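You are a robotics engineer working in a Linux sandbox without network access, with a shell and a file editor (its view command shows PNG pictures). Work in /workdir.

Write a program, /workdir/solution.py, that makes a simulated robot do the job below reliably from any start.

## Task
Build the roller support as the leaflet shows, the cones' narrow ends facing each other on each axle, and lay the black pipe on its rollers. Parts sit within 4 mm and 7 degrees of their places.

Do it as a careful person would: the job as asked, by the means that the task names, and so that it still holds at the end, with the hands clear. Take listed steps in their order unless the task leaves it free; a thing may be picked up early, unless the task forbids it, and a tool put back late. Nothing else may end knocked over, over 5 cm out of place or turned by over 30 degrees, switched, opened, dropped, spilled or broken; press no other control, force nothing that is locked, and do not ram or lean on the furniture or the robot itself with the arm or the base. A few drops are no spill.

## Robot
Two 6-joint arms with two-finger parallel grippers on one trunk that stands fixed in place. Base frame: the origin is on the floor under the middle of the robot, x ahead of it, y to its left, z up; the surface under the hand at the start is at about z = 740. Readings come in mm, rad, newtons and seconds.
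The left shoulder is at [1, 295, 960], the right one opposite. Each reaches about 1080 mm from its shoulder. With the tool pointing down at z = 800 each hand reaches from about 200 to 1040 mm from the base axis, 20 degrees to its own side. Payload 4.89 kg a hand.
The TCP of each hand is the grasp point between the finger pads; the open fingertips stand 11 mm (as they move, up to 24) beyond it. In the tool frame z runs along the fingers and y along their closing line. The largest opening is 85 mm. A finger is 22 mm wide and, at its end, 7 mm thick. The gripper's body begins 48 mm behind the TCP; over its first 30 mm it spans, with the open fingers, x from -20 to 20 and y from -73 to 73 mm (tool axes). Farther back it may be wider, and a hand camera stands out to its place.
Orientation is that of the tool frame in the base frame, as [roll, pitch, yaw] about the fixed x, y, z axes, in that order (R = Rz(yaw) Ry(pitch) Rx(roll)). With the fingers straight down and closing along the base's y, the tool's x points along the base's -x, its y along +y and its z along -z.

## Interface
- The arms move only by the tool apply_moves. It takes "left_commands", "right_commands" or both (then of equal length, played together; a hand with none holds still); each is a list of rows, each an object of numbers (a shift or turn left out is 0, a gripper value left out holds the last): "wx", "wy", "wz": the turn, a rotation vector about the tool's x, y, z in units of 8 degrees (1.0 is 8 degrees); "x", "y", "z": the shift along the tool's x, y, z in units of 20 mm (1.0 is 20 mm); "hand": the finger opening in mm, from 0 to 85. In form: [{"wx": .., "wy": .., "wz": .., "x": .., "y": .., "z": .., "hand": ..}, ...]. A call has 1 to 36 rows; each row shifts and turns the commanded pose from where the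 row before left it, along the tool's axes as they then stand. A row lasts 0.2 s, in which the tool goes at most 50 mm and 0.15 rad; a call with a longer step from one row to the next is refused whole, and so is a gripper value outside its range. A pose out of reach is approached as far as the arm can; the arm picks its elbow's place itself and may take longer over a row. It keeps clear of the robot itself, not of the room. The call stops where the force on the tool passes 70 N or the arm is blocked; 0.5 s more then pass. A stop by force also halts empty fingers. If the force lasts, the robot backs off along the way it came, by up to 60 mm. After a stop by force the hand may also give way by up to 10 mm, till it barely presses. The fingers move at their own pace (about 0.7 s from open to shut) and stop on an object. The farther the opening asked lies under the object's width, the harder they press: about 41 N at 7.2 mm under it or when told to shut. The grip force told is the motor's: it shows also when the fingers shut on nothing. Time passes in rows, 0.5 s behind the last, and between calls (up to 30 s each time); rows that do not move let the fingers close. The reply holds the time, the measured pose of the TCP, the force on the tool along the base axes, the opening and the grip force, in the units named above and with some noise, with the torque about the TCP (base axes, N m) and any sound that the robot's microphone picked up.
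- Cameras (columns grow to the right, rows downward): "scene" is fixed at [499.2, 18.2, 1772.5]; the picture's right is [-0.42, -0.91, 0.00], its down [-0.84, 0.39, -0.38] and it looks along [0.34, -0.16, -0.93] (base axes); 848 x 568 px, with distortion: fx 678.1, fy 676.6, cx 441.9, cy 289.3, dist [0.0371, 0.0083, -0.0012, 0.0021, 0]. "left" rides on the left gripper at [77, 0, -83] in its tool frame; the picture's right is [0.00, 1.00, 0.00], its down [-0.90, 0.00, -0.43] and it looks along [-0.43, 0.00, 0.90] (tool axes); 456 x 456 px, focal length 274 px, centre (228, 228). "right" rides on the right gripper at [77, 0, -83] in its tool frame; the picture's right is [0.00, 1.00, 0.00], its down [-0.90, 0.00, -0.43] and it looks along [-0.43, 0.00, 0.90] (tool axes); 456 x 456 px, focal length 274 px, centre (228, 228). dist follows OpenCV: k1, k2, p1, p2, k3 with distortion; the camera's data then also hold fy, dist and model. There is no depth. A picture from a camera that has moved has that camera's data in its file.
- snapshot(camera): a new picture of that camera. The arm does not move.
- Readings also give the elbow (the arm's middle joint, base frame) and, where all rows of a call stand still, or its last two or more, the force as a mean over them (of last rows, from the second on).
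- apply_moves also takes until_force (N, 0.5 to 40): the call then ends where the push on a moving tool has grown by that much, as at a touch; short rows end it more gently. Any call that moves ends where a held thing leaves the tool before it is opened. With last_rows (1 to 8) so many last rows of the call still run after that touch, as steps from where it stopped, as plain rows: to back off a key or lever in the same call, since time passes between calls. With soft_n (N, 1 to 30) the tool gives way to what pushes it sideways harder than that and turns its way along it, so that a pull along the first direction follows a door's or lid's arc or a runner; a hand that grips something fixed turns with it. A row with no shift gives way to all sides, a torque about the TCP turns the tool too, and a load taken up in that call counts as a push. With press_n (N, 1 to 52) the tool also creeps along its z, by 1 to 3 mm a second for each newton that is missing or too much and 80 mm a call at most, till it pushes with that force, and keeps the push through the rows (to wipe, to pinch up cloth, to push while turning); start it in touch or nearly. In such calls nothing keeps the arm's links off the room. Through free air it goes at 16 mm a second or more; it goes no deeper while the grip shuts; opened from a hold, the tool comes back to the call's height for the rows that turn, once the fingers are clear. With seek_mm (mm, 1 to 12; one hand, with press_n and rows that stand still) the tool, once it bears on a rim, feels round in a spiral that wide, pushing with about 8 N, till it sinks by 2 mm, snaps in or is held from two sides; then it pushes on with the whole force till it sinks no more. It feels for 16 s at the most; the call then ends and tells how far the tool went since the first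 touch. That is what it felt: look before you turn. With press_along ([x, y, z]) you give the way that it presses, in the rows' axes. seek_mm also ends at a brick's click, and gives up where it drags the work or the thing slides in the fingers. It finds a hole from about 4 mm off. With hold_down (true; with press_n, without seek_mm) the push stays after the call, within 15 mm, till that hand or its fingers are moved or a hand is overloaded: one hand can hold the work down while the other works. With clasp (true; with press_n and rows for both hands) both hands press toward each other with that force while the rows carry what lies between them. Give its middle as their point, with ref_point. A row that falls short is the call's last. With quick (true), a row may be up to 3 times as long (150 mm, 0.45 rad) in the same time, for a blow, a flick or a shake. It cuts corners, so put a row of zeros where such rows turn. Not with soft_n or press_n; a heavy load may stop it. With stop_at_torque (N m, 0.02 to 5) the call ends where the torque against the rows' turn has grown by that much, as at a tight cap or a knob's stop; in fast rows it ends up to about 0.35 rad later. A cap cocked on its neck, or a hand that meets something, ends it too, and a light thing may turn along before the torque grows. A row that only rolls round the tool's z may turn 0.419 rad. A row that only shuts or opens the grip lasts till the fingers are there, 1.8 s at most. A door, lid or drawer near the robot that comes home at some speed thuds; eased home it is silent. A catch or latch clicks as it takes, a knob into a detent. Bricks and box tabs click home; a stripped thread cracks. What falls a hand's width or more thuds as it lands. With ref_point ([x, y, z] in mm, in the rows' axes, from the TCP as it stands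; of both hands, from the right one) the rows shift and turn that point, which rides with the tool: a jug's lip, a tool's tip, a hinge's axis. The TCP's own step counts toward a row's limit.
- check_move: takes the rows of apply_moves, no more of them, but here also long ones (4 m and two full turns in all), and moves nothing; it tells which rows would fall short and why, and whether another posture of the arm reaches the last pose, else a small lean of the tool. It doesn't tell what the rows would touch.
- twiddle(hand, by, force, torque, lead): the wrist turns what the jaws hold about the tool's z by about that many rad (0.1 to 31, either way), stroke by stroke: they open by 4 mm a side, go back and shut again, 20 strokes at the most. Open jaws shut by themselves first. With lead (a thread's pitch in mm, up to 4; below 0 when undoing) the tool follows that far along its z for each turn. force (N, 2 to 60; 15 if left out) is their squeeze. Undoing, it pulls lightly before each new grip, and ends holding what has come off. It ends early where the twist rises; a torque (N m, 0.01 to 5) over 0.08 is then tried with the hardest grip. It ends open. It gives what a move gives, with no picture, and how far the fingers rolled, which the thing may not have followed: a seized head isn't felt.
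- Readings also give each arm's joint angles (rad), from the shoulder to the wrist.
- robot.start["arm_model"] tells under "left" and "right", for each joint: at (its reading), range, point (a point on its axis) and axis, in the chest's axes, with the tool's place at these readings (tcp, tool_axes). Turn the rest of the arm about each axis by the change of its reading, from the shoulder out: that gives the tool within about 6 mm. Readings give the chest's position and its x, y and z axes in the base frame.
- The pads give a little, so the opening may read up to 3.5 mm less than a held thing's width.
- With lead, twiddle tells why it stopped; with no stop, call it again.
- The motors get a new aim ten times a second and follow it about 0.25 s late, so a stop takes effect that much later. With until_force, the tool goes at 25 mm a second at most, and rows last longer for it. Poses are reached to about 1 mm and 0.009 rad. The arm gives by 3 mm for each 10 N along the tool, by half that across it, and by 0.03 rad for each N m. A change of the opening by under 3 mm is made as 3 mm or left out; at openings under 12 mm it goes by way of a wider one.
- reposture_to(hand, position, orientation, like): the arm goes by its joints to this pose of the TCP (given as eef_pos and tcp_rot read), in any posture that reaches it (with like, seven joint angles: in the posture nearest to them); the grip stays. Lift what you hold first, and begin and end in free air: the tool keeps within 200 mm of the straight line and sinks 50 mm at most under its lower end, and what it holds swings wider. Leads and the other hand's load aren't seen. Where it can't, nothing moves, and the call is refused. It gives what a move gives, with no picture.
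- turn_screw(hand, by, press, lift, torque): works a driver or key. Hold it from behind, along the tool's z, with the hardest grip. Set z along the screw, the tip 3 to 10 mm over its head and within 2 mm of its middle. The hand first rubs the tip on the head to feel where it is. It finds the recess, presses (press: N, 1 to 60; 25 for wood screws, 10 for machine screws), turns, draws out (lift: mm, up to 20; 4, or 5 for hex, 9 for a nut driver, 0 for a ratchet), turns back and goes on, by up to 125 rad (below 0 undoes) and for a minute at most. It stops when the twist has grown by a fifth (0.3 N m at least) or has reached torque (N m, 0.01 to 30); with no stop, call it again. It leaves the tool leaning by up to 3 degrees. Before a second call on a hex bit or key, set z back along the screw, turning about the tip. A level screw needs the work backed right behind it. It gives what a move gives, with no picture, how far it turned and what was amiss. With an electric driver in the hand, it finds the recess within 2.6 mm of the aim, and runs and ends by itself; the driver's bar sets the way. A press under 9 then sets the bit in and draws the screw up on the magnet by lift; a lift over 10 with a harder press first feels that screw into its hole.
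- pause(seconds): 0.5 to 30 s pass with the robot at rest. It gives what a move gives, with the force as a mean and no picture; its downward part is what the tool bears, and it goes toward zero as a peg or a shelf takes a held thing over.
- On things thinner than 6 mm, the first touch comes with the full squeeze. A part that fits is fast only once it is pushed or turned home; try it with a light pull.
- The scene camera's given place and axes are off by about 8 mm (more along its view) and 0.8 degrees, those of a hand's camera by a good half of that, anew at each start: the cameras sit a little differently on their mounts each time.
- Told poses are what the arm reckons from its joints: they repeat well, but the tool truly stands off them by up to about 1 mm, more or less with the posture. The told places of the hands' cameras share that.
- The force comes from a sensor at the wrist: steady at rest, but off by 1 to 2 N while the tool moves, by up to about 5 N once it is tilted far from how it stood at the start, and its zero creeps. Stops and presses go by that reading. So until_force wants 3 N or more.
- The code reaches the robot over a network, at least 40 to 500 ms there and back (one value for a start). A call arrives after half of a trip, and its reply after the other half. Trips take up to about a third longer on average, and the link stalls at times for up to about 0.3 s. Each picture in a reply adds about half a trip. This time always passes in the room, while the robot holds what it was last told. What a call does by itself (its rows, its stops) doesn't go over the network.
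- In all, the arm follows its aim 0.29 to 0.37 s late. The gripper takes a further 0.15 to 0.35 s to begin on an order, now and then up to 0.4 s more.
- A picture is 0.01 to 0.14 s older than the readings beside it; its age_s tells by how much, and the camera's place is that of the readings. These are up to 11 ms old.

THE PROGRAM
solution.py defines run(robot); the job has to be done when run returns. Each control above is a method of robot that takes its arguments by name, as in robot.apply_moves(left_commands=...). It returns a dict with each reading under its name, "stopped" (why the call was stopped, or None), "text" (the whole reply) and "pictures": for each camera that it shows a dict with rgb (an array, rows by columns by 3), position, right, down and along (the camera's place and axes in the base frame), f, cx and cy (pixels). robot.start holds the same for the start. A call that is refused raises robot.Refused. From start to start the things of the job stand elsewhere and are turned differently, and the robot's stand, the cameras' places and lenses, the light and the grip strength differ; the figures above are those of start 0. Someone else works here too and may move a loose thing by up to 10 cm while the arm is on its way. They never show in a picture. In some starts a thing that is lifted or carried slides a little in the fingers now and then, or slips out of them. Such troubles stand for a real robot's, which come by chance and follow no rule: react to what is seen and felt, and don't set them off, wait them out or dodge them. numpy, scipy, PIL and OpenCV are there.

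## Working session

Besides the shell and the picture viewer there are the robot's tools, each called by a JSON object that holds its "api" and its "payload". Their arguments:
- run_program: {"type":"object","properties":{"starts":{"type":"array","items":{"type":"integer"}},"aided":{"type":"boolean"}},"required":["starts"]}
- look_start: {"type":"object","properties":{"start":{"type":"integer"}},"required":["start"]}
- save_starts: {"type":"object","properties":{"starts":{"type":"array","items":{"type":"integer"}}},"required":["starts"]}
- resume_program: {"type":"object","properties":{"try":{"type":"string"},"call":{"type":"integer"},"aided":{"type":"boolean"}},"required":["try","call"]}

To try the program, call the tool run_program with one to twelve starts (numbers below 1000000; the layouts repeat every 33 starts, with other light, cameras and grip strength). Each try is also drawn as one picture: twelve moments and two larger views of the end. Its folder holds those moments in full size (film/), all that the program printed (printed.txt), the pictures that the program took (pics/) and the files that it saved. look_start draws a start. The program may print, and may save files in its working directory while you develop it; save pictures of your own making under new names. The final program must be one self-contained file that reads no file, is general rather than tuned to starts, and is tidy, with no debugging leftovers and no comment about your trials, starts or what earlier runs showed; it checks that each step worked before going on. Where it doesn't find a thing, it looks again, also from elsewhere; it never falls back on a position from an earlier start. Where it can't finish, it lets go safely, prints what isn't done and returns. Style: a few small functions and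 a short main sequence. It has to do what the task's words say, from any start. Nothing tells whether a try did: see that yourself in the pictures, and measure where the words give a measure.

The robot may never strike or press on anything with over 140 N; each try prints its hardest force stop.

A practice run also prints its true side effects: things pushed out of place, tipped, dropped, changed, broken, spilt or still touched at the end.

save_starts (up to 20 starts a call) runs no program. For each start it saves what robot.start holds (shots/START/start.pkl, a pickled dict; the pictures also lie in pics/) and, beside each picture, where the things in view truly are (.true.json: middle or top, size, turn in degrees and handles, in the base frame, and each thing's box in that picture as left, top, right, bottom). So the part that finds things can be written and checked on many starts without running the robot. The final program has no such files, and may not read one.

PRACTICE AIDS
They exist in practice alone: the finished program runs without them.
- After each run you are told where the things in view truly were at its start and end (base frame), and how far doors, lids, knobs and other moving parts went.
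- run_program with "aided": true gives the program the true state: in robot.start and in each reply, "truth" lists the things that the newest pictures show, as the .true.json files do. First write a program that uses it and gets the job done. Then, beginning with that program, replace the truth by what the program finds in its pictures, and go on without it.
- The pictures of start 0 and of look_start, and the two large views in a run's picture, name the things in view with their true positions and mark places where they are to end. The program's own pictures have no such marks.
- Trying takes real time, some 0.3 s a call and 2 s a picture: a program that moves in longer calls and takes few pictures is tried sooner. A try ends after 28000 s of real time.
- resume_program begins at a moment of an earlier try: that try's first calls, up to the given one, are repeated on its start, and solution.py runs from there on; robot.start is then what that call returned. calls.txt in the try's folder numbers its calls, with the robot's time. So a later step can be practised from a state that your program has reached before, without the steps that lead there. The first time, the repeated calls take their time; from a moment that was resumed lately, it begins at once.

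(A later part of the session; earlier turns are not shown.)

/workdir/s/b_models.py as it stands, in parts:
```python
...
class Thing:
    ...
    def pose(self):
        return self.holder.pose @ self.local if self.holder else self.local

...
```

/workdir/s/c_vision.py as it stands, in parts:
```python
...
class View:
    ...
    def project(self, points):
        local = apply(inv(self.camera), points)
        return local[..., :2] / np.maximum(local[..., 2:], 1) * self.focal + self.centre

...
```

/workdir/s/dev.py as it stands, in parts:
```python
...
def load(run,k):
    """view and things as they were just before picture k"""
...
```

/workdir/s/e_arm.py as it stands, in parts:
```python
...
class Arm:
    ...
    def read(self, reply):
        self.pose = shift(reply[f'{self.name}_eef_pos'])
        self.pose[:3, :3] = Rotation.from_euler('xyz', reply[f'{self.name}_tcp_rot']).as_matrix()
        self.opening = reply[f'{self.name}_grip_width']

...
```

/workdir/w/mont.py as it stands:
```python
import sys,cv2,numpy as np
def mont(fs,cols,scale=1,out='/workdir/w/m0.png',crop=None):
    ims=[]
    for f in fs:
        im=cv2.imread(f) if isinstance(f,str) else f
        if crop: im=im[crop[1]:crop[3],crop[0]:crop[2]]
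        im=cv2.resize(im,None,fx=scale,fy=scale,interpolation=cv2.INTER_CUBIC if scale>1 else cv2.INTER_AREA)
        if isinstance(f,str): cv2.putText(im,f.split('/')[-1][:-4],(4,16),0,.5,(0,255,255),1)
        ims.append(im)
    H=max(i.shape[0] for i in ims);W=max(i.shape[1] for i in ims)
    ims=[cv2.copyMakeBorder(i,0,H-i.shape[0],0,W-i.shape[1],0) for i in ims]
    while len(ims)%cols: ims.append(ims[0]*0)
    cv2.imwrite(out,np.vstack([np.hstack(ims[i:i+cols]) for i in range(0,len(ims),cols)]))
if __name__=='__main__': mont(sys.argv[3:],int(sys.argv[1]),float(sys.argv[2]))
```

```bash
cd /workdir/s; cat e_arm.py f_job.py wrap.py
```

```text
# ---------------------------------------------------------------- moving

class Arm:
    def __init__(self, robot, name):
        self.robot, self.name, self.side = robot, name, 1 if name == 'left' else -1
        self.mount, self.white, self.load, self.hold, self.parked = np.eye(4), None, None, None, False
        self.read(robot.start)
        self.aim = self.pose

    def read(self, reply):
        self.pose = shift(reply[f'{self.name}_eef_pos'])
        self.pose[:3, :3] = Rotation.from_euler('xyz', reply[f'{self.name}_tcp_rot']).as_matrix()
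        self.opening = reply[f'{self.name}_grip_width']

    def picture(self):
        return self.robot.snapshot(camera=self.name)['pictures'][self.name]

    def look(self):
        return View(self, self.picture())

    def send(self, rows, goal, **options):
        """Play rows that lead to goal; returns whether they ran to their end."""
        for first in range(0, len(rows), 36):
            reply = self.robot.apply_moves(**{f'{self.name}_commands': rows[first:first + 36]}, **options)
            self.read(reply)
            if reply['stopped']:
                break
        miss, twist = offset(goal, self.pose)
        arrived, soft = not reply['stopped'] and norm(miss) < 3 and norm(twist) < 2, 'soft_n' in options
        self.aim = goal @ nudge(.3 * np.r_[miss, twist]) if arrived and not soft else self.pose
        if self.load and (self.opening < 2 or 'left the tool' in (reply['stopped'] or '')):
            raise Missing(self.unload())
        return arrived or soft and not reply['stopped']

    def move(self, *goals, step=45, opening=None, **options):
        rows, pose = [], self.aim
        for goal in goals:
            way, twist = offset(pose, goal)
            count = int(max(norm(way) / step, norm(twist) / 8.3)) + 1
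            for done in range(count):
                values = np.r_[turn(twist, -done / count)[:3, :3] @ way / 20, twist / 8] / count
                rows.append(dict(zip(('x', 'y', 'z', 'wx', 'wy', 'wz'), values.tolist())))
            pose = goal
        if opening is not None:
            rows[0]['hand'] = opening
        self.parked = False
        return self.send(rows + [{'x': 0}] * ('soft_n' not in options), pose, **options)

    def feel(self, way, step, force):
        """Go straight, giving way sideways, till the force stops it; returns whether the way was free."""
        return self.move(shift(way) @ self.aim, step=step, until_force=force, soft_n=2)

    def grip(self, opening):
        self.send([{'hand': opening}, {'x': 0}], self.aim)

    def unload(self, holder=None, way=(0, 0, 0)):
        part, self.load = self.load, None
        part.settle(part.pose, holder, way)
        return part

    def withdraw(self):
        """Take the empty hand up and away from the work."""
        if raised(self.aim, None)[2, 3] > self.aim[2, 3] + 1:
            self.move(self.aim @ shift(0, 0, -BACK), step=15)
        self.move(raised(self.aim, None), opening=85)


# ---------------------------------------------------------------- the job

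class Job:
    def __init__(self, robot):
        self.arms = self.left, self.right = Arm(robot, 'left'), Arm(robot, 'right')
        self.bench, self.chair, cheek = (Thing(kind, np.eye(4)) for kind in ('bench', 'chair', 'cheek'))
        self.room = Thing('room', np.eye(4), self.bench)
        self.parts, self.seats = stock(self.bench) + [cheek], leaflet(self.chair)
        self.things, self.fitted = [], {}

    # -- getting about

    def park(self, arm):
        if not arm.parked:
            rest = pointing((400, 340 * arm.side, 1000), -Z)
            path = route(arm, rest, self.room)[1] if self.things else sweep(arm.side, arm.aim, rest)
            arm.parked = arm.move(*path)

    def travel(self, arm, goal):
        self.park(self.left if arm is self.right else self.right)
        cost, path = route(arm, goal, self.room)
        if cost == np.inf or not arm.move(*path, step=12 if arm.load else 45):
            raise Trouble('the arm did not get through')

    def views(self, arm, targets):
        """Pictures from the given targets, distances and angles of the last joint, as far as they are in reach."""
        pictures = []
        for target, distance, roll in targets:
            pose = viewpoint(arm.side, target, distance, roll, self.room)
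            if pose is not None:
                self.travel(arm, pose)
                pictures.append(arm.look())
        return pictures

    # -- finding things

    def find_bench(self):
        arm, views = self.right, []
        self.park(self.left)
        self.things += [self.bench, self.room] + self.parts[:-1]
        for y in (-150, -320, 20):
            arm.move(*sweep(arm.side, arm.aim, pointing((640, y, 1040), (.25, 0, -1))), opening=85)
            picture = arm.picture()
            arm.white = whiteness([picture])
            views.append(View(arm, picture))
            if search(views, self.bench, self.things, height=5) > .3:
                self.bench.local[2, 3] = TABLE
                return views
        raise Trouble('the racks were not found')

    def survey(self):
        views = self.find_bench()
        views += self.views(self.right, [(apply(self.bench.pose, np.array([-60, y, 0])), 280, 0) for y in (-250, 270)])
        self.calibrate(views)
        for thing in (self.chair, self.parts[-1]):
            self.things.append(thing)
            if search(views, thing, self.things) < .3:
                self.find_again(self.right, thing)
        middle = apply(self.chair.pose, np.array([-70, 0, 30]))
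        views += self.views(self.right, [(middle, 150, roll) for roll in (-130, -10, 110)])
        self.calibrate(views)
        self.left.white = self.right.white
        spots = [((-150, 270, 20), -110), ((-40, 250, 30), 0), ((-100, 150, 30), 110)]
        views = self.views(self.left, [(apply(self.bench.pose, np.array(spot)), 170, roll) for spot, roll in spots])
        self.left.white = self.right.white * whiteness([{'rgb': view.rgb} for view in views])
        for view in views:
            view.rgb *= self.right.white / self.left.white
        self.calibrate(views)

    def calibrate(self, views):
        for reach in (16, 4):
            free = {thing: play(thing, 3, yaw=1) for thing in self.things if not thing.holder}
            shares = fit(views, self.things, free, reach, calibrate=True)
        if shares[self.bench] < .3:
            raise Trouble(f'the {views[0].arm.name} camera could not be calibrated')

    def freedom(self, thing, moved):
        """How far a thing, and what holds it, may be from where it is believed to be, if it has moved or not."""
        if thing is self.bench:
            return {thing: play(thing, 1)}
        if thing.holder is None:
            return {thing: play(thing, 8, yaw=5) if moved else play(thing, .5, yaw=.2)}
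        if thing.holder in self.arms:
            return {thing: np.diag([4, 0, 4, 0, 6, 0]) * (1 if moved else .04)}
        return {thing: np.diag([6, 2, 2, 0, 6, 6] if moved else [4, .3, .3, 0, .5, .5]), **self.freedom(thing.holder, moved)}

    def measure(self, view, thing):
        """Correct a thing's pose by a picture; returns whether it has moved."""
        results, held = [], thing.holder in self.arms
        for moved in (False, True):
            free = self.freedom(thing, moved)
            before = {other: other.local for other in free}
            share = fit([view], self.things, free, 14 if moved else 5)[thing]
            results.append((share - moved * (.6 if held else .12), moved, {other: other.local for other in free}))
            for other in free:
                other.local = before[other]
        share, moved, poses = max(results)
        if share < .25 and not held:
            raise Missing(thing)
        for other in poses:
            other.local = poses[other]
        return moved

    def inspect(self, arm, thing):
        """Look at a loose thing from close by; returns whether it is there."""
        middle = apply(thing.pose, thing.corners.mean(0))
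        views = self.views(arm, [(middle, 170 if thing is self.chair else 120, roll) for roll in (-100, -10, 80)])
        return len(views) > 1 and search(views, thing, self.things) > .4

    def find_again(self, arm, thing):
        """Look for a thing where it was, then all over the table."""
        spots = [(-100, 0), (-100, -280), (90, -350), (-100, 280), (90, 330)]
        spots = [apply(self.bench.pose, np.array([x, y, 0])) for x, y in spots]
        last = thing.pose[:3, 3] * (1, 1, 0) + TABLE * Z
        for spot in 2 * ([last] + sorted(spots, key=lambda spot: norm(spot - last))):
            eye = arm if arm.load or spot is last else self.left if spot[1] > 50 else self.right
            views = self.views(eye, [(spot, 230, roll) for roll in (-60, 50)])
            if views and search(views, thing, self.things) > .25 and self.inspect(eye, thing):
                return
        raise Trouble(f'the {thing.kind} is lost')

    # -- handling

    def take(self, move):
        arm, part, hold = move.arm, move.part, move.hold
        self.travel(arm, raised(part.pose @ move.pick @ move.grip @ shift(0, 0, -BACK), None))
        self.measure(arm.look(), part)
        tool, home = part.pose @ move.pick @ move.grip, (part.holder, part.way)
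        back, out = tool @ shift(0, 0, -BACK), shift(part.way_out) @ tool
        arm.move(raised(back, None), opening=hold.opening)
        if arm.move(back, tool, step=5, until_force=10):
            arm.grip(0)
            if abs(arm.opening - hold.width + 1) < 3:
                part.settle(part.pose @ move.pick, arm)
                arm.load, arm.hold, part.local[1, 3] = part, hold, 0
                if arm.move(*([out] if home[1].any() else [back, raised(back, part)]), step=5, until_force=20):
                    return
                arm.move(back if not home[1].any() and arm.pose[2, 3] > back[2, 3] else tool, tool, step=5, until_force=10)
                arm.unload(*home)
            arm.grip(hold.opening)
        raise Trouble(f'the {part.kind} could not be taken') if part.holder else Missing(part)

    def slide_home(self, arm, seat):
        """Feel the load in along a seat's way, slowly where it enters and where it ends; returns whether it is home."""
        out = unit(seat.way_out)

        def left():
            return (arm.load.pose - seat.pose)[:3, 3] @ out

        for mark, step, force in ((max(norm(seat.way) - 15, 4), 1.5, 15), (4, 4.5, 15), (-6, 1, 6)):
            if left() > mark + 1 and not arm.feel(out * (mark - left()), step, force):
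                break
        if abs(left()) < 3.5:
            return True
        arm.move(shift(out * (norm(seat.way) - left())) @ arm.aim, step=8)
        return False

    def put(self, arm, seat):
        """Bring the load to a seat and leave it there; returns whether that worked."""
        part = arm.load
        for attempt in range(4):
            drop = best_drop(arm, seat, self.things, self.room)
            if drop is None:
                return False

            def entry():
                return shift(seat.way_out) @ seat.pose @ drop @ inv(part.local)

            self.travel(arm, raised(entry(), part))
            view = arm.look()
            self.measure(view, part)
            try:
                self.measure(view, seat.holder)
            except Missing:
                self.find_again(arm, self.chair)
                continue
            if arm.move(raised(entry(), part), entry(), step=5, until_force=8):
                if self.measure(arm.look(), part):
                    arm.move(entry(), step=5, until_force=8)
                if self.slide_home(arm, seat):
                    self.let_go(arm, seat)
                    return True
            if seat.holder is self.chair and attempt:
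                self.find_again(arm, self.chair)
        return False

    def let_go(self, arm, seat):
        part = arm.unload() if seat.holder is self.bench and seat.way[2] else arm.unload(seat.holder, seat.way)
        arm.grip(arm.hold.opening)
        arm.withdraw()
        self.measure(arm.look(), part)

    def free_places(self, kind):
        """The roomiest places on the table's left, middle and right, the best first."""
        standing = [thing for thing in self.things if thing is not self.room and thing.holder not in self.arms]
        places = apply(self.bench.pose, np.array(list(product(range(-220, -60, 20), range(-340, 341, 20), [3]))))
        space = gap(places[:, None], standing, within=110 if kind in ('cheek', 'pipe') else 70) - .03 * abs(places[:, 1])
        first = places[space.argmax()]
        second = places[np.argmax(space - 100 * (norm(places - first, axis=1) < 200))]
        return [place * (1, 1, 0) for place in (first, second)]

    def stopovers(self, kind):
        """Free places to leave a part for a new grip."""
        pegs = [(peg, y) for peg, places in PEG_Y.items() for y in places if kind in (peg, 'sleeve')]
        spots = [on_peg(self.bench, kind, *peg, flip) for peg in pegs for flip in (0, 180)[:1 + (kind == 'cone')]]
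        spots = [spot for spot in spots if all(norm((spot.pose - part.pose)[:3, 3]) > 30 for part in self.parts)]
        for place, pose in product(self.free_places(kind), resting_poses(kind, 60 if kind == 'cheek' else 90)):
            spots.append(Thing(kind, None))
            spots[-1].settle(shift(place) @ pose, self.bench, 12 * Z)
        return spots

    def plan(self, seat):
        """The next move towards filling a seat; a part that lies about goes first."""
        parts = [part for part in self.parts if part.kind == seat.kind and part not in self.fitted.values()]
        strays = [part for part in parts if part.holder is not self.bench]
        things = [thing for thing in self.things if thing not in strays[:1]]
        return next_move(self.arms, strays[:1] or parts, seat, self.stopovers(seat.kind), things)

    def fill(self, seat):
        for _ in range(8):
            move = self.plan(seat)
            try:
                self.take(move)
                if not any(self.put(move.arm, spot) for spot in [move.seat] + self.stopovers(seat.kind)):
                    raise Trouble(f'the {seat.kind} could not be put down')
                if norm((move.part.pose - seat.pose)[:3, 3]) < 3.5:
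                    self.fitted[seat] = move.part
                    return
            except Trouble as trouble:
                if move.arm.load:
                    raise
                move.arm.withdraw()
                if isinstance(trouble, Missing):
                    self.find_again(move.arm, trouble.thing)
        raise Trouble(f'a {seat.kind} could not be fitted')


def run(robot):
    job = Job(robot)
    try:
        job.survey()
        for seat in job.seats:
            job.fill(seat)
    except Trouble as trouble:
        print('Not done:', trouble)
    for arm in job.arms:
        if not arm.load:
            job.park(arm)




# ================= development wrapper
import pickle as _pk, time as _tm, traceback as _tb
np.set_printoptions(precision=1, suppress=True, linewidth=200, formatter={'float': lambda x: '0' if abs(x) < .05 else f'{x:.1f}'})
_LOG, _S = [], {'t': 0, 'n': 0, 'job': None, 'truth': None}
def _log(*a): _LOG.append(f"{_S['t']:6.1f} c{_S['n']} " + ' '.join(map(str, a)))
def _v(T): return np.r_[T[:3, 3], Rotation.from_matrix(T[:3, :3]).as_rotvec(degrees=True)]
class _Robot:
    def __init__(s, r): s.r, s.start, s.Refused, s.k = r, r.start, r.Refused, 0
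    def __getattr__(s, n): return getattr(s.r, n)
    def apply_moves(s, **kw):
        r = s.r.apply_moves(**kw); _S['t'] = r['time_s']; _S['n'] += 1
        h = 'left' if 'left_commands' in kw else 'right'
        if r['stopped']: _log('  STOP', h, r['stopped'][11:70], r[h + '_eef_pos'], 'F', r[h + '_force'], 'w', r[h + '_grip_width'])
        snd = [l for l in r['text'].split('\n') if 'sound' in l.lower() or 'heard' in l.lower() or 'thud' in l]
        if snd: _log('  SOUND', snd)
        _S['reply'] = r
        return r
    def snapshot(s, camera):
        r = s.r.snapshot(camera=camera); _S['n'] += 1; _S['truth'] = r.get('truth'); _S['pic'] = s.k
        job = _S['job']; d = {k: v for k, v in {**_S['reply'], **r}.items() if k != 'pictures'}; p = dict(r['pictures'][camera])
        p['rgb'] = cv2.imencode('.png', p['rgb'])[1]; d.update(pic=p, cam=camera, state=_state())
        _pk.dump(d, open(f'v_{s.k:03d}.pkl', 'wb')); s.k += 1
        return r
def _state():
    j = _S['job']; T = j.things
    return dict(things=[(t.kind, t.local, t.holder.name if t.holder in j.arms else T.index(t.holder) if t.holder else None, t.way) for t in T], arms={a.name: (a.mount, a.white) for a in j.arms})
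_NAMES = {'sleeve': 'spacer sleeve', 'cone': 'cone roller', 'pin': 'linch pin', 'cheek': 'front cheek', 'pipe': 'heating pipe', 'chair': 'roller chair'}
def _err(t):
    c = apply(t.pose, (t.corners.min(0) + t.corners.max(0)) / 2)
    L = [x for x in _S['truth'] or [] if x['name'] == _NAMES.get(t.kind)]
    if not L: return ''
    x = min(L, key=lambda x: norm(c - x['centre'])); return f"err{c - x['centre']} tilt{x['tilt']}/{np.degrees(np.arccos(np.clip(t.pose[2, 0 if t.kind not in ('chair', 'cheek') else 2], -1, 1))):.0f}"
_fit = fit; _Q = {'quiet': 0}
def fit(views, things, free, *a, **k):
    b = {t: t.local for t in free}; r = _fit(views, things, free, *a, **k)
    t = list(free)[0]; _Q.setdefault('all', []).append(f"{r[t]:.2f}{_v(inv(b[t]) @ t.local)}" + (_err(t) if t.holder in _S['job'].arms else ''))
    if not _Q['quiet']:
        _log(f"  fit p{_S['pic']}", ' | '.join(f"{t.kind} {r[t]:.2f} {_v(inv(b[t]) @ t.local)} {_err(t)}" for t in free), f'mount {_v(views[0].arm.mount)}' if k.get('calibrate') else '')
    return r
_search = search
def search(views, thing, things, *a, **k):
    _Q['quiet'] += 1; t0 = _tm.process_time(); r = _search(views, thing, things, *a, **k); _Q['quiet'] -= 1
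    _log(f"  search p{_S['pic']}", thing.kind, r, _v(thing.pose), _err(thing), f'{_tm.process_time() - t0:.1f}s'); return r
def _patch(name):
    f = getattr(Job, name)
    def g(self, *a, **k):
        t0 = _tm.process_time()
        if name == 'measure': _Q['all'] = []; _Q['quiet'] += 1; b = a[1].pose; bl = a[1].local
        try:
            try: r = f(self, *a, **k)
            finally:
                if name == 'measure':
                    _Q['quiet'] -= 1; t = a[1]
                    _log(f"  see p{_S['pic']} {t.kind}{' HELD' if t.holder in self.arms else ''}", ' '.join(_Q['all']), '->', '' if t.holder in self.arms else _err(t))
        except Trouble as e:
            if not getattr(e, 'told', 0): _log(' TROUBLE in', name, type(e).__name__, e); e.told = 1
            raise
        if name == 'plan': _log(f"PLAN {r.part.kind} {r.arm.name} cost {r.cost:.1f} from {r.part.pose[:3, 3]} to {r.seat.pose[:3, 3]} held {_v(inv(r.grip))[:3]} axis {inv(r.grip)[:3, 0]} {_tm.process_time() - t0:.1f}s")
        if name == 'slide_home': _log('  slide', r, 'F', _S['reply'][a[0].name + '_force'], 'off', a[1].holder.pose[:3, :3].T @ (a[0].load.pose - a[1].pose)[:3, 3] if a[1].holder else '', 'axis', a[1].pose[:3, :3].T @ a[0].load.pose[:3, 0])
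        return r
    setattr(Job, name, g)
for _n in [n for n, f in vars(Job).items() if callable(f) and n[0] != '_']: _patch(_n)
_init = Job.__init__
def _init2(self, robot): _S['job'] = self; _init(self, robot)
Job.__init__ = _init2
_run = run
def run(robot):
    try: _run(_Robot(robot))
    except Exception: _log(_tb.format_exc()); print(_tb.format_exc()[-300:])
    try:
        r = robot.snapshot(camera='scene'); _pk.dump(dict(state=_state(), truth=r.get('truth')), open('end.pkl', 'wb'))
    except Exception: pass
    open('log.txt', 'w').write('\n'.join(_LOG) + '\n')
```

```bash
cd /workdir/s; cat dev.py chk.py pv.py t3.py t13.py; ls ../runs | tail -30; cat ../runs/019_start0/log.txt | head -80
```

```text
import pickle,sys,time,glob,json,os
sys.path.insert(0,'/workdir/w')
from mont import mont
for f in sorted(glob.glob('/workdir/s/[a-f]_*.py')): exec(compile(open(f).read(),f,'exec'))
np.set_printoptions(precision=2,suppress=True,linewidth=170)
class FakeArm:
    def __init__(s,mount=None,white=(1,1,1)): s.mount=np.eye(4) if mount is None else mount; s.white=np.array(white,float)
def posed(d,h):
    T=shift(d[h+'_eef_pos']);T[:3,:3]=Rotation.from_euler('xyz',d[h+'_tcp_rot']).as_matrix();return T
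def oldview(arm,run,n):
    d=pickle.load(open(glob.glob(f'/workdir/runs/{run}_*/v_{n}.pkl')[0],'rb'));h=d['cam']
    arm.pose=posed(d,h);arm.opening=d[h+'_grip_width'];v=View(arm,d['pic']);v.name=h;v.d=d;return v
def draw(v,things,only=None,s=2,hand=True,reach=2):
    im=cv2.resize(np.clip(v.rgb[...,::-1],0,255).astype(np.uint8),None,fx=s,fy=s,interpolation=cv2.INTER_CUBIC)
    for t in only or things:
        P,o,f,b=v.outline(t,things)
        if not len(P): continue
        e,w=v.edges(P,o,f,b,reach)
        for u,ee,ww in zip(v.project(P),e,w):
            cv2.circle(im,tuple(np.round((u+.5)*s-.5).astype(int).tolist()),0 if s<3 else 1,(0,255,0) if ww>0 and abs(ee)<1 else (255,0,255),-1)
    if hand:
        for so in v.hand.solids:
            cv2.polylines(im,[cv2.convexHull(np.round((v.project(apply(v.hand.pose,so.corners))+.5)*s).astype(np.int32))],True,(255,200,0),1)
    return im
def show(T): return f'{T[:3,3]} {Rotation.from_matrix(T[:3,:3]).as_euler("xyz",degrees=True)}'
ON_TABLE_=[20,20,1,.1,.1,10]
def truth0(i):
    T={}
    for t in json.load(open(f'/workdir/shots/{i}/pics/000_scene.true.json'))['things']: T.setdefault(t['name'],[]).append(t)
    return T
def chair_pose(t):
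    T=shift(*t['centre'][:2],740)@turn(Z,t['yaw']+90);return T@shift(74,0,0)
def cheek_pose(t): return shift(*t['centre'][:2],785)@turn(Z,t['yaw']+180)@shift(0,-14,0)
def world(i):
    T=truth0(i);o=np.array(T['heating pipe'][0]['centre'])-[716,-410,770]
    bench=Thing('bench',shift(896.5+o[0],-140+o[1],740));room=Thing('room',np.eye(4),bench)
    chair=Thing('chair',chair_pose(T['roller chair'][0]));cheek=Thing('cheek',cheek_pose(T['front cheek'][0]))
    return bench,room,chair,stock(bench)+[cheek]
def lean(T): return np.degrees(np.arccos(-T[2,2]))
def rundir(run): return glob.glob("/workdir/runs/%03d_start%s"%(int(str(run).split(".")[0]),(str(run)+".*").split(".")[1]))[0]
def load(run,k):
    """view and things as they were just before picture k"""
    d=pickle.load(open(f'{rundir(run)}/v_{k:03d}.pkl','rb'));d['pic']['rgb']=cv2.imdecode(d['pic']['rgb'],1);h=d['cam']
    arms={n:FakeArm(m,w if w is not None else (1,1,1)) for n,(m,w) in d['state']['arms'].items()}
    for n,a in arms.items(): a.pose=posed(d,n);a.opening=d[n+'_grip_width'];a.side=1 if n=='left' else -1;a.name=n;a.aim=a.pose;a.load=None
    T=[Thing(k_,l,None,w) for k_,l,_,w in d['state']['things']]
    for t,(_,_,hd,_) in zip(T,d['state']['things']): t.holder=arms[hd] if isinstance(hd,str) else None if hd is None else T[hd]
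    v=View(arms[h],d['pic']);v.d=d;v.arms=arms;return v,T
# chk.py run... : final state against the seats, and the notable log lines
exec(open('/workdir/s/dev.py').read())
import re
NAMES={'sleeve':'spacer sleeve','cone':'cone roller','pin':'linch pin','cheek':'front cheek','pipe':'heating pipe'}
def judge(truth):
    T={}
    for t in truth: T.setdefault(t['name'],[]).append(t)
    if 'roller chair' not in T: return 'chair not seen'
    c=Thing('chair',chair_pose(T['roller chair'][0]));out=[];ok=True
    for s in leaflet(c):
        p=apply(s.pose,(s.corners.min(0)+s.corners.max(0))/2);L=T.get(NAMES[s.kind],[])
        t=min(L,key=lambda t:norm(p-t['centre'])) if L else None
        d=norm(p-t['centre']) if t else 99
        if s.kind=='pin' and t: out.append(f"{d:.1f}/{180-t.get('tilt',180)}")
        elif s.kind in('pipe','cheek') and t: out.append(f"{d:.1f}/{(t['yaw']-T['roller chair'][0]['yaw']+90)%180-90:.0f}")
        else: out.append(f'{d:.1f}')
        ok&=d<3.8
    return ('OK  ' if ok else 'BAD ')+' '.join(out)
if __name__=='__main__':
  for a in sys.argv[1:]:
    for d in sorted(glob.glob(f'/workdir/runs/{int(a):03d}_*'),key=lambda d:int(d.split('start')[1])):
        try: e=pickle.load(open(d+'/end.pkl','rb'));j=judge(e['truth']) if e['truth'] else 'unaided'
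        except Exception as x: j=repr(x)
        print('==',d.split('/')[-1],j,open(d+'/printed.txt').read()[-100:].strip())
        for l in open(d+'/log.txt'):
            if re.search('TROUBLE|SOUND|left the tool|slide False|DROP|Error',l) or ('search' in l and float(l.split()[0])>60): print('  ',l[:170].rstrip())
# pv.py cols scale run:k ...   (k+ : overlay of the model known before the picture)
exec(open('/workdir/s/dev.py').read())
ims=[]
for a in sys.argv[3:]:
    r,k=a.split(':');v,T=load(r,int(k.rstrip('+')));im=draw(v,T if k.endswith('+') else [],s=float(sys.argv[2]),hand=False)
    cv2.putText(im,a,(4,16),0,.5,(0,255,255),1);ims.append(im)
mont(ims,int(sys.argv[1]))
exec(open('/workdir/s/dev.py').read())
def fakejob(i):
    j=Job.__new__(Job);j.bench,j.room,j.chair,j.parts=world(i);j.things=[j.bench,j.room,j.chair]+j.parts
    j.arms=j.left,j.right=FakeArm(),FakeArm()
    for a,s in zip(j.arms,(1,-1)): a.side,a.room,a.failures,a.name,a.load=s,j.room,[],'L' if s>0 else 'R',None
    j.seats=leaflet(j.chair);j.fitted={};return j
def solve(j,seat):
    out=''
    for n in range(5):
        try: m=j.plan(seat)
        except Trouble: return out+'NONE'
        out+=f"{m.arm.name}{HOLDS[seat.kind].index(m.hold) or ''}:{m.cost:.1f}d{fingertip(m.hold.width)-(inv(m.grip)@np.r_[m.hold.middle,1])[2]:.0f}"
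        if m.seat is seat: m.part.settle(seat.pose,j.chair,seat.way);j.fitted[seat]=m.part;return out
        if m.seat.way[2]: m.part.settle(m.seat.pose);out+='>table>'
        else: m.part.settle(m.seat.pose,j.bench,m.seat.way);out+='>peg>'
    return out+'LOOP'
if __name__=='__main__':
  for i in map(int,sys.argv[1:]):
    j=fakejob(i);out=[];t0=time.time()
    for seat in j.seats:
        r=solve(j,seat);out.append(r)
        if seat not in j.fitted:
            p=[p for p in j.parts if p.kind==seat.kind and p not in j.fitted.values()][0];p.settle(seat.pose,j.chair,seat.way);j.fitted[seat]=p
    print(i,f'{time.time()-t0:.0f}s',' '.join(out),flush=True)
# in-hand estimator on recorded held views: unslid, and with a faked slide
exec(open('/workdir/s/dev.py').read())
NAMES={'sleeve':'spacer sleeve','cone':'cone roller','pin':'linch pin','cheek':'front cheek','pipe':'heating pipe'}
rng=np.random.default_rng(1);R={}
for run in sys.argv[1:]:
  for f in sorted(glob.glob(rundir(run)+'/v_*.pkl')):
    k=int(f[-7:-4]);v,T=load(run,k);H=[t for t in T if t.holder is v.arm]
    if not H: continue
    p=H[0];true=p.local;t0=time.time()
    e=load_in_view(v,p,T);w,tw=offset(true,e);w=true[:3,:3]@w;tw=(true[:3,:3]@tw)[1];t1=time.time()-t0
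    down=unit(-v.hand.pose[2,:3]*(1,0,1));d=turn(Y,rng.normal()*8)[:3,:3]@down*rng.uniform(5,20);a=rng.uniform(-15,15)
    p.local=turn(Y,-a)@shift(-d)@true;e2=load_in_view(v,p,T);w2,tw2=offset(true,e2);w2=true[:3,:3]@w2;tw2=(true[:3,:3]@tw2)[1]
    R.setdefault(p.kind,[]).append([w[0],w[2],tw,w2[0],w2[2],tw2])
    if norm(w)>2.8 or abs(tw)>5 or norm(w2)>3.5 or abs(tw2)>7: print(run,k,p.kind,v.arm.name,w[[0,2]],round(tw,1),f'{t1:.1f}s | slid',d[[0,2]],round(a),'err',w2[[0,2]],round(tw2,1),flush=True)
for k,r in R.items(): print(k,len(r),'median',np.median(r,0),'abs80',np.percentile(np.abs(r),80,0))
006_start0
007_start0
008_start0
009_start0
010_start0
011_start0
012_start0
013_start0
014_start0
015_start0
016_start0
017_start0
017_start1
017_start2
017_start3
018_start0
018_start1
018_start2
018_start3
018_start4
018_start5
019_start0
019_start1
019_start2
019_start3
019_start4
019_start5
020_start2
021_start2
022_start2
   5.6 c3   search p0 bench 0.6382978723404256 [903.3 -139.9 733.2 0 0 0.5]  0.3s
  12.9 c7   fit p2 bench 0.93 [-7.1 -1.0 0 0 0 -0.4]  mount [-2.0 2.0 -9.8 0.5 0.2 0.4]
  12.9 c7   fit p2 bench 0.93 [-0.2 -0.3 0 0 0 0]  mount [-2.4 1.9 -9.9 0.5 0.2 0.4]
  12.9 c7   search p2 chair 0.8277254374158816 [864.1 -153.8 740.0 0 0 21.6] err[-0.6 -1.0 0.5] tilt0/0 2.9s
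  12.9 c7   search p2 cheek 0.9659863945578231 [743.3 108.8 785.0 0 0 -53.6] err[-0.5 -1.9 0.5] tilt0/0 1.0s
  34.5 c13   fit p5 bench 0.91 [0.3 1.0 0 0 0 0]  | chair 0.89 [0.9 0.6 0 0 0 0.1] err[0 -0.2 0.5] tilt0/0 | cheek 0.97 [-0.6 0.6 0 0 0 0] err[-0.3 -1.1 0.5] tilt0/0 mount [-1.5 2.3 -9.3 0.5 0.2 0.4]
  34.5 c13   fit p5 bench 0.91 [0 0 0 0 0 0]  | chair 0.89 [0 0 0 0 0 0] err[0 -0.2 0.5] tilt0/0 | cheek 0.97 [0 0 0 0 0 0] err[-0.3 -1.1 0.5] tilt0/0 mount [-1.5 2.3 -9.3 0.5 0.2 0.4]
  57.8 c20   fit p8 bench 0.89 [0.6 -0.8 0 0 0 -0.3]  | chair 0.84 [0.3 -1.3 0 0 0 -0.5] err[0.5 -0.7 0.5] tilt0/0 | cheek 0.97 [1.0 1.3 0 0 0 -0.3] err[1.3 -1.2 0.5] tilt0/0 mount [-0.2 -0.5 -2.0 -0.4 -0.5 0.2]
  57.8 c20   fit p8 bench 0.88 [-0.5 -0.2 0 0 0 -0.1]  | chair 0.85 [-0.6 0 0 0 0 -0.1] err[-0.1 -0.8 0.5] tilt0/0 | cheek 0.97 [0 0.1 0 0 0 -0.1] err[1.4 -1.1 0.5] tilt0/0 mount [0 -0.4 -2.0 -0.4 -0.6 0.3]
  57.8 c20 PLAN sleeve right cost 2.0 from [886.1 -324.3 794.4] to [874.5 -204.1 795.0] held [-8.5 0 3.7] axis [-1.0 0 0] 2.6s
  71.7 c23   see p9 sleeve 0.73[-0.3 -0.1 0 0 0 0] 0.76[-0.1 -0.3 -0.4 0 0.8 0.5] -> err[-0.5 -0.4 0.4] tilt90/90
  86.3 c29   see p10 sleeve HELD 0.70[0 0 0 0 0 0]err[0.4 0.3 -0.2] tilt90/90 0.71[0 0 -0.1 0 0.1 0]err[0.5 0.3 -0.2] tilt90/90 -> 
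  86.3 c29   see p10 chair 0.51[0.1 0.3 0 0 0 -0.1] 0.60[1.6 1.6 0 0 0 0.6] -> err[-0.1 -0.4 0.5] tilt0/0
  90.7 c31   see p11 sleeve HELD 0.65[0 0 0 0 0 0]err[-0.1 -0.6 -0.3] tilt90/90 0.66[0.3 0 -0.2 0 1.2 0]err[0.2 -0.5 -0.5] tilt90/91 -> 
 101.5 c34   STOP right row 8 (right hand): the force on the tool changed by as muc [866.9, -206.2, 799.2] F [-2.1, -0.6, -0.1] w 23.3
 101.5 c34   slide True F [-2.1, -0.6, -0.1] off [0.7 0.4 -0.2] axis [1.0 0 0]
 106.6 c38   see p12 sleeve 0.46[0 0.1 0 0 0 0] 0.38[6.7 0.3 0.2 0 -0.9 0.7] -> err[0.1 -0.6 0.8] tilt90/90
 106.6 c38 PLAN sleeve right cost 2.7 from [890.3 42.7 794.4] to [838.3 -110.2 795.0] held [-8.4 0 4.8] axis [-1.0 0 0.1] 2.3s
 111.8 c40   see p13 sleeve 0.55[0.4 0.1 0 0 0 0] 0.62[0.7 0.8 0 0 -1.6 3.0] -> err[-0.8 -0.6 0.4] tilt90/90
 129.8 c46   see p14 sleeve HELD 0.67[0.2 0 0.2 0 0 0]err[-0.2 -0.1 0.1] tilt90/90 0.68[1.0 0 -0.1 0 -0.7 0]err[0.5 0.2 -0.2] tilt90/89 -> 
 129.8 c46   see p14 chair 0.45[0.2 0.1 0 0 0 0.1] 0.52[1.9 0.4 0 0 0 0.4] -> err[0.1 -0.3 0.5] tilt0/0
 134.4 c48   see p15 sleeve HELD 0.67[0.1 0 0.1 0 0 0]err[0 -0.1 -0.4] tilt90/90 0.70[0.6 0 -0.3 0 0.9 0]err[0.5 0.1 -0.8] tilt90/91 -> 
 145.2 c51   STOP right row 9 (right hand): the force on the tool changed by as muc [830.3, -113.0, 797.4] F [-1.1, -0.6, 0.4] w 23.3
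 145.2 c51   slide True F [-1.1, -0.6, 0.4] off [-0.2 0.2 -0.8] axis [1.0 0 0]
 150.2 c55   see p16 sleeve 0.58[0.5 0 0 0 0 0] 0.55[1.2 -0.3 -0.3 0 0.2 -1.4] -> err[-0.2 -0.9 0.1] tilt90/90
 150.2 c55 PLAN cone right cost 0.3 from [877.9 -385.7 794.4] to [852.0 -211.9 795.0] held [7.0 0 1.4] axis [-1.0 0 0] 0.6s
 153.8 c57   see p17 cone 0.74[-0.6 0 0 0 -0.1 0.1] 0.74[-0.7 -0.2 0.5 0 -1.3 0.7] -> err[0 -0.3 0.4] tilt90/90
 170.6 c63   see p18 cone HELD 0.53[0 0 -0.1 0 0 0]err[-0.6 0.1 -0.1] tilt90/90 0.59[1.7 0 -2.3 0 2.8 0]err[1.0 0.7 -2.3] tilt90/93 -> 
 170.6 c63   see p18 chair 0.57[0 0 0 0 0 0] 0.67[1.6 0.3 0 0 0 0.1] -> err[-0.4 -0.4 0.5] tilt0/0
 175.4 c65   see p19 cone HELD 0.72[0 0 0 0 0 0]err[-0.2 -0.2 -0.1] tilt90/90 0.72[1.1 0 -1.5 0 1.0 0]err[0.8 0.2 -1.6] tilt90/91 -> 
 185.4 c68   STOP right row 8 (right hand): the force on the tool changed by as muc [859.2, -209.0, 795.9] F [-1.1, -0.3, 0.3] w 49.6
 185.4 c68   slide True F [-1.1, -0.3, 0.3] off [0.4 0.1 -0.7] axis [1.0 0 0]
 189.9 c72   see p20 cone 0.93[-0.6 0 0 0 0 0] 0.93[-1.1 -0.2 1.0 0 -0.2 0] -> err[0.4 -0.6 0.3] tilt90/90
 189.9 c72 PLAN cone right cost 0.1 from [881.0 -465.2 794.4] to [815.8 -118.6 795.0] held [7.0 0 -4.6] axis [-1.0 0 0] 0.4s
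 193.4 c74   see p21 cone 0.77[-0.2 -0.1 0 0 0 0.1] 0.76[-0.4 -0.2 0.7 0 -0.6 0.8] -> err[0.3 -0.2 0.4] tilt90/90
 215.2 c81   see p22 cone HELD 0.60[0 0 0 0 0 0]err[-0.1 -0.6 -0.2] tilt90/90 0.69[0 0 0 0 -4.4 0]err[-0.2 -0.6 -0.1] tilt90/86 -> 
 215.2 c81   see p22 chair 0.63[0.7 0 0 0 0 0] 0.57[1.2 -0.2 0 0 0 0.1] -> err[0.8 0 0.5] tilt0/0
 220.1 c83   see p23 cone HELD 0.72[0.1 0 0 0 0 0]err[-0.2 0.2 -0.7] tilt90/90 0.72[0.2 0 0 0 -3.1 0]err[0 0.2 -0.8] tilt90/87 -> 
 229.6 c86   STOP right row 7 (right hand): the force on the tool changed by as muc [822.1, -116.3, 790.8] F [-1.1, -1.0, 0.2] w 48.8
 229.6 c86   slide True F [-1.1, -1.0, 0.2] off [-1.1 -0.1 0.2] axis [1.0 0 0]
 234.0 c90   see p24 cone 0.91[0.1 0 0 0 -0.1 0] 0.92[0.4 -0.1 0 0 -1.3 -0.2] -> err[-0.1 -0.8 1.1] tilt90/90
 234.0 c90 PLAN cone right cost 2.5 from [885.4 104.8 794.4] to [824.7 -222.3 795.0] held [-6.8 0 4.5] axis [1.0 0 0.3] 1.7s
 242.1 c92   see p25 cone 0.81[-0.5 0.1 0 0 0.1 0] 0.84[-0.6 0.3 -0.5 0 0.8 0.1] -> err[0.8 -0.4 0.4] tilt90/90
 265.5 c99   see p26 cone HELD 0.75[0 0 0 0 0 0]err[-0.4 -0.3 0.4] tilt91/90 0.76[-1.1 0 -1.7 0 -1.5 0]err[0.6 -0.1 -1.3] tilt91/88 -> 
 265.5 c99   see p26 chair 0.60[0.2 -0.2 0 0 0 -0.1] 0.61[0.1 -0.7 0 0 0 -0.3] -> err[0.4 0.1 0.5] tilt0/0
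 270.2 c101   see p27 cone HELD 0.78[0 0 0 0 0 0]err[-0.1 -0.4 -0.6] tilt90/90 0.79[-0.6 0 -0.8 0 -1.4 0]err[0.4 -0.2 -1.4] tilt90/89 -> 
 279.1 c104   STOP right row 9 (right hand): the force on the tool changed by as muc [819.9, -224.0, 800.2] F [-0.3, -0.7, 0.7] w 49.2
 279.1 c104   slide True F [-0.3, -0.7, 0.7] off [-0.1 -0.3 -0.6] axis [1.0 0 0]
 283.6 c108   see p28 cone 0.90[-0.6 0 0 0 -0.1 0.1] 0.90[-0.8 -0.1 0.2 0 -0.6 0.3] -> err[0.1 -0.7 0.5] tilt90/90
 283.6 c108 PLAN cone left cost 1.0 from [882.8 184.5 794.4] to [787.8 -129.6 795.0] held [6.9 0 -5.6] axis [-1.0 0 0.1] 0.4s
 293.7 c111   see p29 cone 0.46[-0.7 0.1 0 0 0 0] 0.53[-1.0 0 1.6 0 3.1 1.6] -> err[1.2 -0.5 0.4] tilt90/90
 318.3 c118   see p30 cone HELD 0.32[0 0 0 0 0 0]err[0.3 -0.5 0] tilt90/90 0.47[0.5 0 -1.5 0 1.1 0]err[0 -1.1 -1.3] tilt90/91 -> 
 318.3 c118   see p30 chair 0.75[0.6 -0.9 0 0 0 0] 0.85[1.1 -1.5 0 0 0 -0.3] -> err[0.9 -0.8 0.5] tilt0/0
 323.6 c120   see p31 cone HELD 0.29[0 0 0 0 0 0]err[0.6 0.1 -0.1] tilt90/90 0.40[1.1 0 -1.9 0 -1.4 0]err[-0.2 -0.8 -1.9] tilt90/89 -> 
 332.1 c123   STOP left row 7 (left hand): the force on the tool changed by as much [781.1, -133.5, 790.3] F [-1.0, -1.0, 0.7] w 49.2
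 332.1 c123   slide True F [-1.0, -1.0, 0.7] off [-0.6 1.1 -0.7] axis [1.0 0 0]
 336.8 c127   see p32 cone 0.85[-1.1 0.6 -0.1 0 0 0.1] 0.91[-1.5 1.2 0.7 0 -0.6 0.7] -> err[1.0 -0.2 0.5] tilt90/90
 336.8 c127 PLAN sleeve right cost 2.4 from [884.0 -527.6 794.4] to [802.7 -231.7 795.0] held [-8.4 0 4.8] axis [-1.0 0 0.1] 1.4s
 349.2 c130   see p33 sleeve 0.85[0.7 0 0 0 0 0] 0.87[1.2 -0.2 -0.6 0 -0.1 -0.1] -> err[-0.6 -0.3 0.4] tilt90/90
 368.8 c137   see p34 sleeve HELD 0.88[0 0 -0.1 0 0 0]err[0.2 0.1 0.1] tilt90/90 0.88[1.4 0 -1.2 0 0.7 0]err[1.5 0.6 -1.1] tilt90/91 -> 
 368.8 c137   see p34 chair 0.60[0 0.1 0 0 0 0] 0.61[0.1 0.2 0 0 0 0.1] -> err[0.7 -0.3 0.5] tilt0/0
 373.7 c139   see p35 sleeve HELD 0.86[-0.1 0 -0.2 0 0 0]err[-0.4 -0.3 -0.6] tilt90/90 0.84[0.3 0 -0.8 0 -0.1 0]err[0 -0.2 -1.2] tilt90/90 -> 
 380.9 c142   STOP right row 8 (right hand): the force on the tool changed by as muc [793.6, -234.7, 798.2] F [-1.8, -1.5, -0.3] w 22.9
 380.9 c142   slide True F [-1.8, -1.5, -0.3] off [-0.2 0.5 0.2] axis [1.0 0 0]
 385.9 c146   see p36 sleeve 0.62[-1.1 -0.1 0 0 0 0] 0.86[-0.1 -0.5 -1.3 0 -0.1 0.5] -> err[0.3 -0.6 0] tilt90/90
 385.9 c146 PLAN sleeve left cost 4.5 from [891.9 246.7 794.4] to [765.9 -138.4 795.0] held [-8.4 0 14.8] axis [-1.0 0 0.1] 1.4s
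 396.8 c149   see p37 sleeve 0.75[-0.2 -0.1 -0.1 0 0 0.1] 0.77[0.4 0.1 -1.1 0 0.7 2.0] -> err[0.8 -1.0 0.3] tilt90/90
 419.4 c156   see p38 sleeve HELD 0.40[0 0 0 0 0 0]err[0.9 0.2 -0.5] tilt90/90 0.42[1.4 0 -1.0 0 -1.1 0]err[2.2 0.6 -1.4] tilt90/89 -> 
 419.4 c156   see p38 chair 0.54[0.1 -0.7 0 0 0 0.1] 0.47[1.2 -1.9 0 0 0 -0.4] -> err[0.9 -0.9 0.5] tilt0/0
 423.9 c158   see p39 sleeve HELD 0.58[0 0 0 0 0 0]err[0.8 -0.3 -0.1] tilt90/90 0.59[0.9 0 -0.5 0 0.2 0]err[1.6 -0.1 -0.7] tilt90/90 -> 
 431.3 c161   STOP left row 8 (left hand): the force on the tool changed by as much [757.3, -140.4, 809.7] F [-2.4, 1.1, -0.6] w 23.7
 431.3 c161   slide True F [-2.4, 1.1, -0.6] off [0.8 0.8 0.5] axis [1.0 0 0]
 436.5 c165   see p40 sleeve 0.54[-2.4 -0.1 0 0 0 0] 0.64[-2.2 -0.2 -0.9 0 0 0.6] -> err[0.1 -1.2 1.4] tilt90/90
 436.5 c165 PLAN cheek right cost 0.4 from [745.1 109.7 785.0] to [774.1 -190.2 795.7] held [0 0 -2.0] axis [1.0 0 0] 0.3s
 447.4 c168   see p41 cheek 0.88[-0.1 -1.1 0 0 0 0.3] 0.88[-0.7 -1.2 0 0 0 0.4] -> err[0.5 -1.6 0.5] tilt0/0
 468.4 c174   see p42 cheek HELD 0.82[0 0 0 0 0 0]err[0.1 1.1 -0.7] tilt0/0 0.88[-2.0 0 -1.4 0 -0.7 0]err[0.8 -0.6 -2.1] tilt0/1 -> 
 468.4 c174   see p42 chair 0.67[-0.9 1.3 0 0 0 0.1] 0.92[-1.0 1.5 0 0 0 0.1] -> err[0 -0.1 0.5] tilt0/0
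 474.0 c176   see p43 cheek HELD 0.80[0 0 0 0 0 0]err[0.5 1.4 -0.8] tilt0/0 0.81[0 0 -0.1 0 -0.4 0]err[0.4 1.5 -0.9] tilt0/0 -> 
 480.3 c179   STOP right row 8 (right hand): the force on the tool changed by as muc [773.2, -189.1, 792.7] F [-1.6, -0.7, 0.3] w 5.9
 480.3 c179   slide True F [-1.6, -0.7, 0.3] off [0.6 0.5 -1.1] axis [1.0 0 0]
```

View /workdir/start0/pics/000_scene.png

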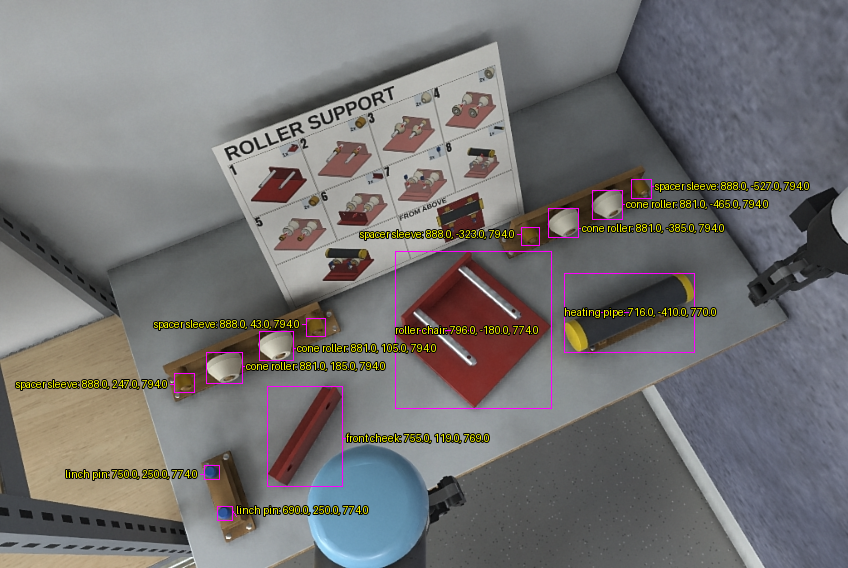

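```bash
cd /workdir/s; grep -n "HELD" ../runs/019_start1/log.txt | cut -c1-190 | tail -8; grep -n "sleeve HELD" ../runs/019_start3/log.txt | cut -c1-190; cat ../w/mont.py
```

```text
12:  96.1 c30   see p10 sleeve HELD 0.60[0.1 0 0.1 0 0 0]err[-0.6 0.8 -0.1] tilt89/90 0.69[1.6 0 -0.7 0 -0.4 0]err[-0.4 -0.7 -0.9] tilt89/90 -> 
14: 100.6 c32   see p11 sleeve HELD 0.76[0.1 0 0.1 0 0 0]err[-0.7 -0.1 -0.2] tilt89/90 0.78[0.8 0 -0.5 0 -0.2 0]err[-0.6 -0.8 -0.7] tilt89/90 -> 
20: 144.1 c48   see p14 sleeve HELD 0.08[0 0 0 0 0 0]err[-4.8 -2.9 15.2] tilt102/90 0.16[0.2 0 -2.1 0 -0.4 0]err[-4.1 -3.1 13.2] tilt102/90 -> 
22: 149.0 c50   see p15 sleeve HELD 0.07[0 0 0 0 0 0]err[-5.3 -2.3 15.2] tilt102/90 0.28[1.4 0 -2.8 0 0.5 0]err[-4.3 -3.6 12.5] tilt102/90 -> 
12:  91.5 c29   see p10 sleeve HELD 0.56[0.2 0 0.2 0 0 0]err[-0.3 0.8 0] tilt90/90 0.65[0.8 0 0.2 0 -1.3 0]err[0.3 0.6 0] tilt90/89 -> 
14:  95.9 c31   see p11 sleeve HELD 0.66[0 0 0 0 0 0]err[0.1 0.9 -0.5] tilt90/90 0.67[0.2 0 -0.2 0 -0.1 0]err[0.3 0.9 -0.7] tilt90/90 -> 
20: 132.9 c46   see p14 sleeve HELD 0.02[0 0 0 0 0 0]err[0.3 0.2 10.8] tilt96/90 0.68[-0.9 0 -10.6 0 1.3 0]err[-0.6 0.4 0.2] tilt96/91 -> 
22: 137.2 c48   see p15 sleeve HELD 0.67[-0.1 0 -0.1 0 0 0]err[-0.1 1.1 0.5] tilt97/90 0.69[0.9 0 -1.4 0 -4.8 0]err[0.8 1.0 -0.8] tilt97/85 -> 
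import sys,cv2,numpy as np
def mont(fs,cols,scale=1,out='/workdir/w/m0.png',crop=None):
    ims=[]
    for f in fs:
        im=cv2.imread(f) if isinstance(f,str) else f
        if crop: im=im[crop[1]:crop[3],crop[0]:crop[2]]
        im=cv2.resize(im,None,fx=scale,fy=scale,interpolation=cv2.INTER_CUBIC if scale>1 else cv2.INTER_AREA)
        if isinstance(f,str): cv2.putText(im,f.split('/')[-1][:-4],(4,16),0,.5,(0,255,255),1)
        ims.append(im)
    H=max(i.shape[0] for i in ims);W=max(i.shape[1] for i in ims)
    ims=[cv2.copyMakeBorder(i,0,H-i.shape[0],0,W-i.shape[1],0) for i in ims]
    while len(ims)%cols: ims.append(ims[0]*0)
    cv2.imwrite(out,np.vstack([np.hstack(ims[i:i+cols]) for i in range(0,len(ims),cols)]))
if __name__=='__main__': mont(sys.argv[3:],int(sys.argv[1]),float(sys.argv[2]))
```

```bash
cd /workdir/s; cat > t14.py <<'E'
exec(open('/workdir/s/dev.py').read())
ims=[]
for a in sys.argv[1:]:
    r,k=a.split(':');v,T=load(r,int(k));p=[t for t in T if t.holder is v.arm][0]
    c=v.project(p.pose[:3,3]).astype(int);im=np.clip(v.rgb[...,::-1],0,255).astype(np.uint8)
    im=cv2.getRectSubPix(im,(130,130),(float(c[0]),float(c[1]-10)));im=cv2.resize(im,None,fx=2.5,fy=2.5,interpolation=cv2.INTER_CUBIC)
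    cv2.putText(im,a,(4,16),0,.5,(0,255,255),1);ims.append(im)
mont(ims,4)
E
python3 t14.py 19.1:10 19.1:11 19.1:14 19.1:15 19.3:10 19.3:14 19.3:15 19.0:38 19.0:34 19.0:18 19.0:30 19.4:50
```

```text
(no output)
```

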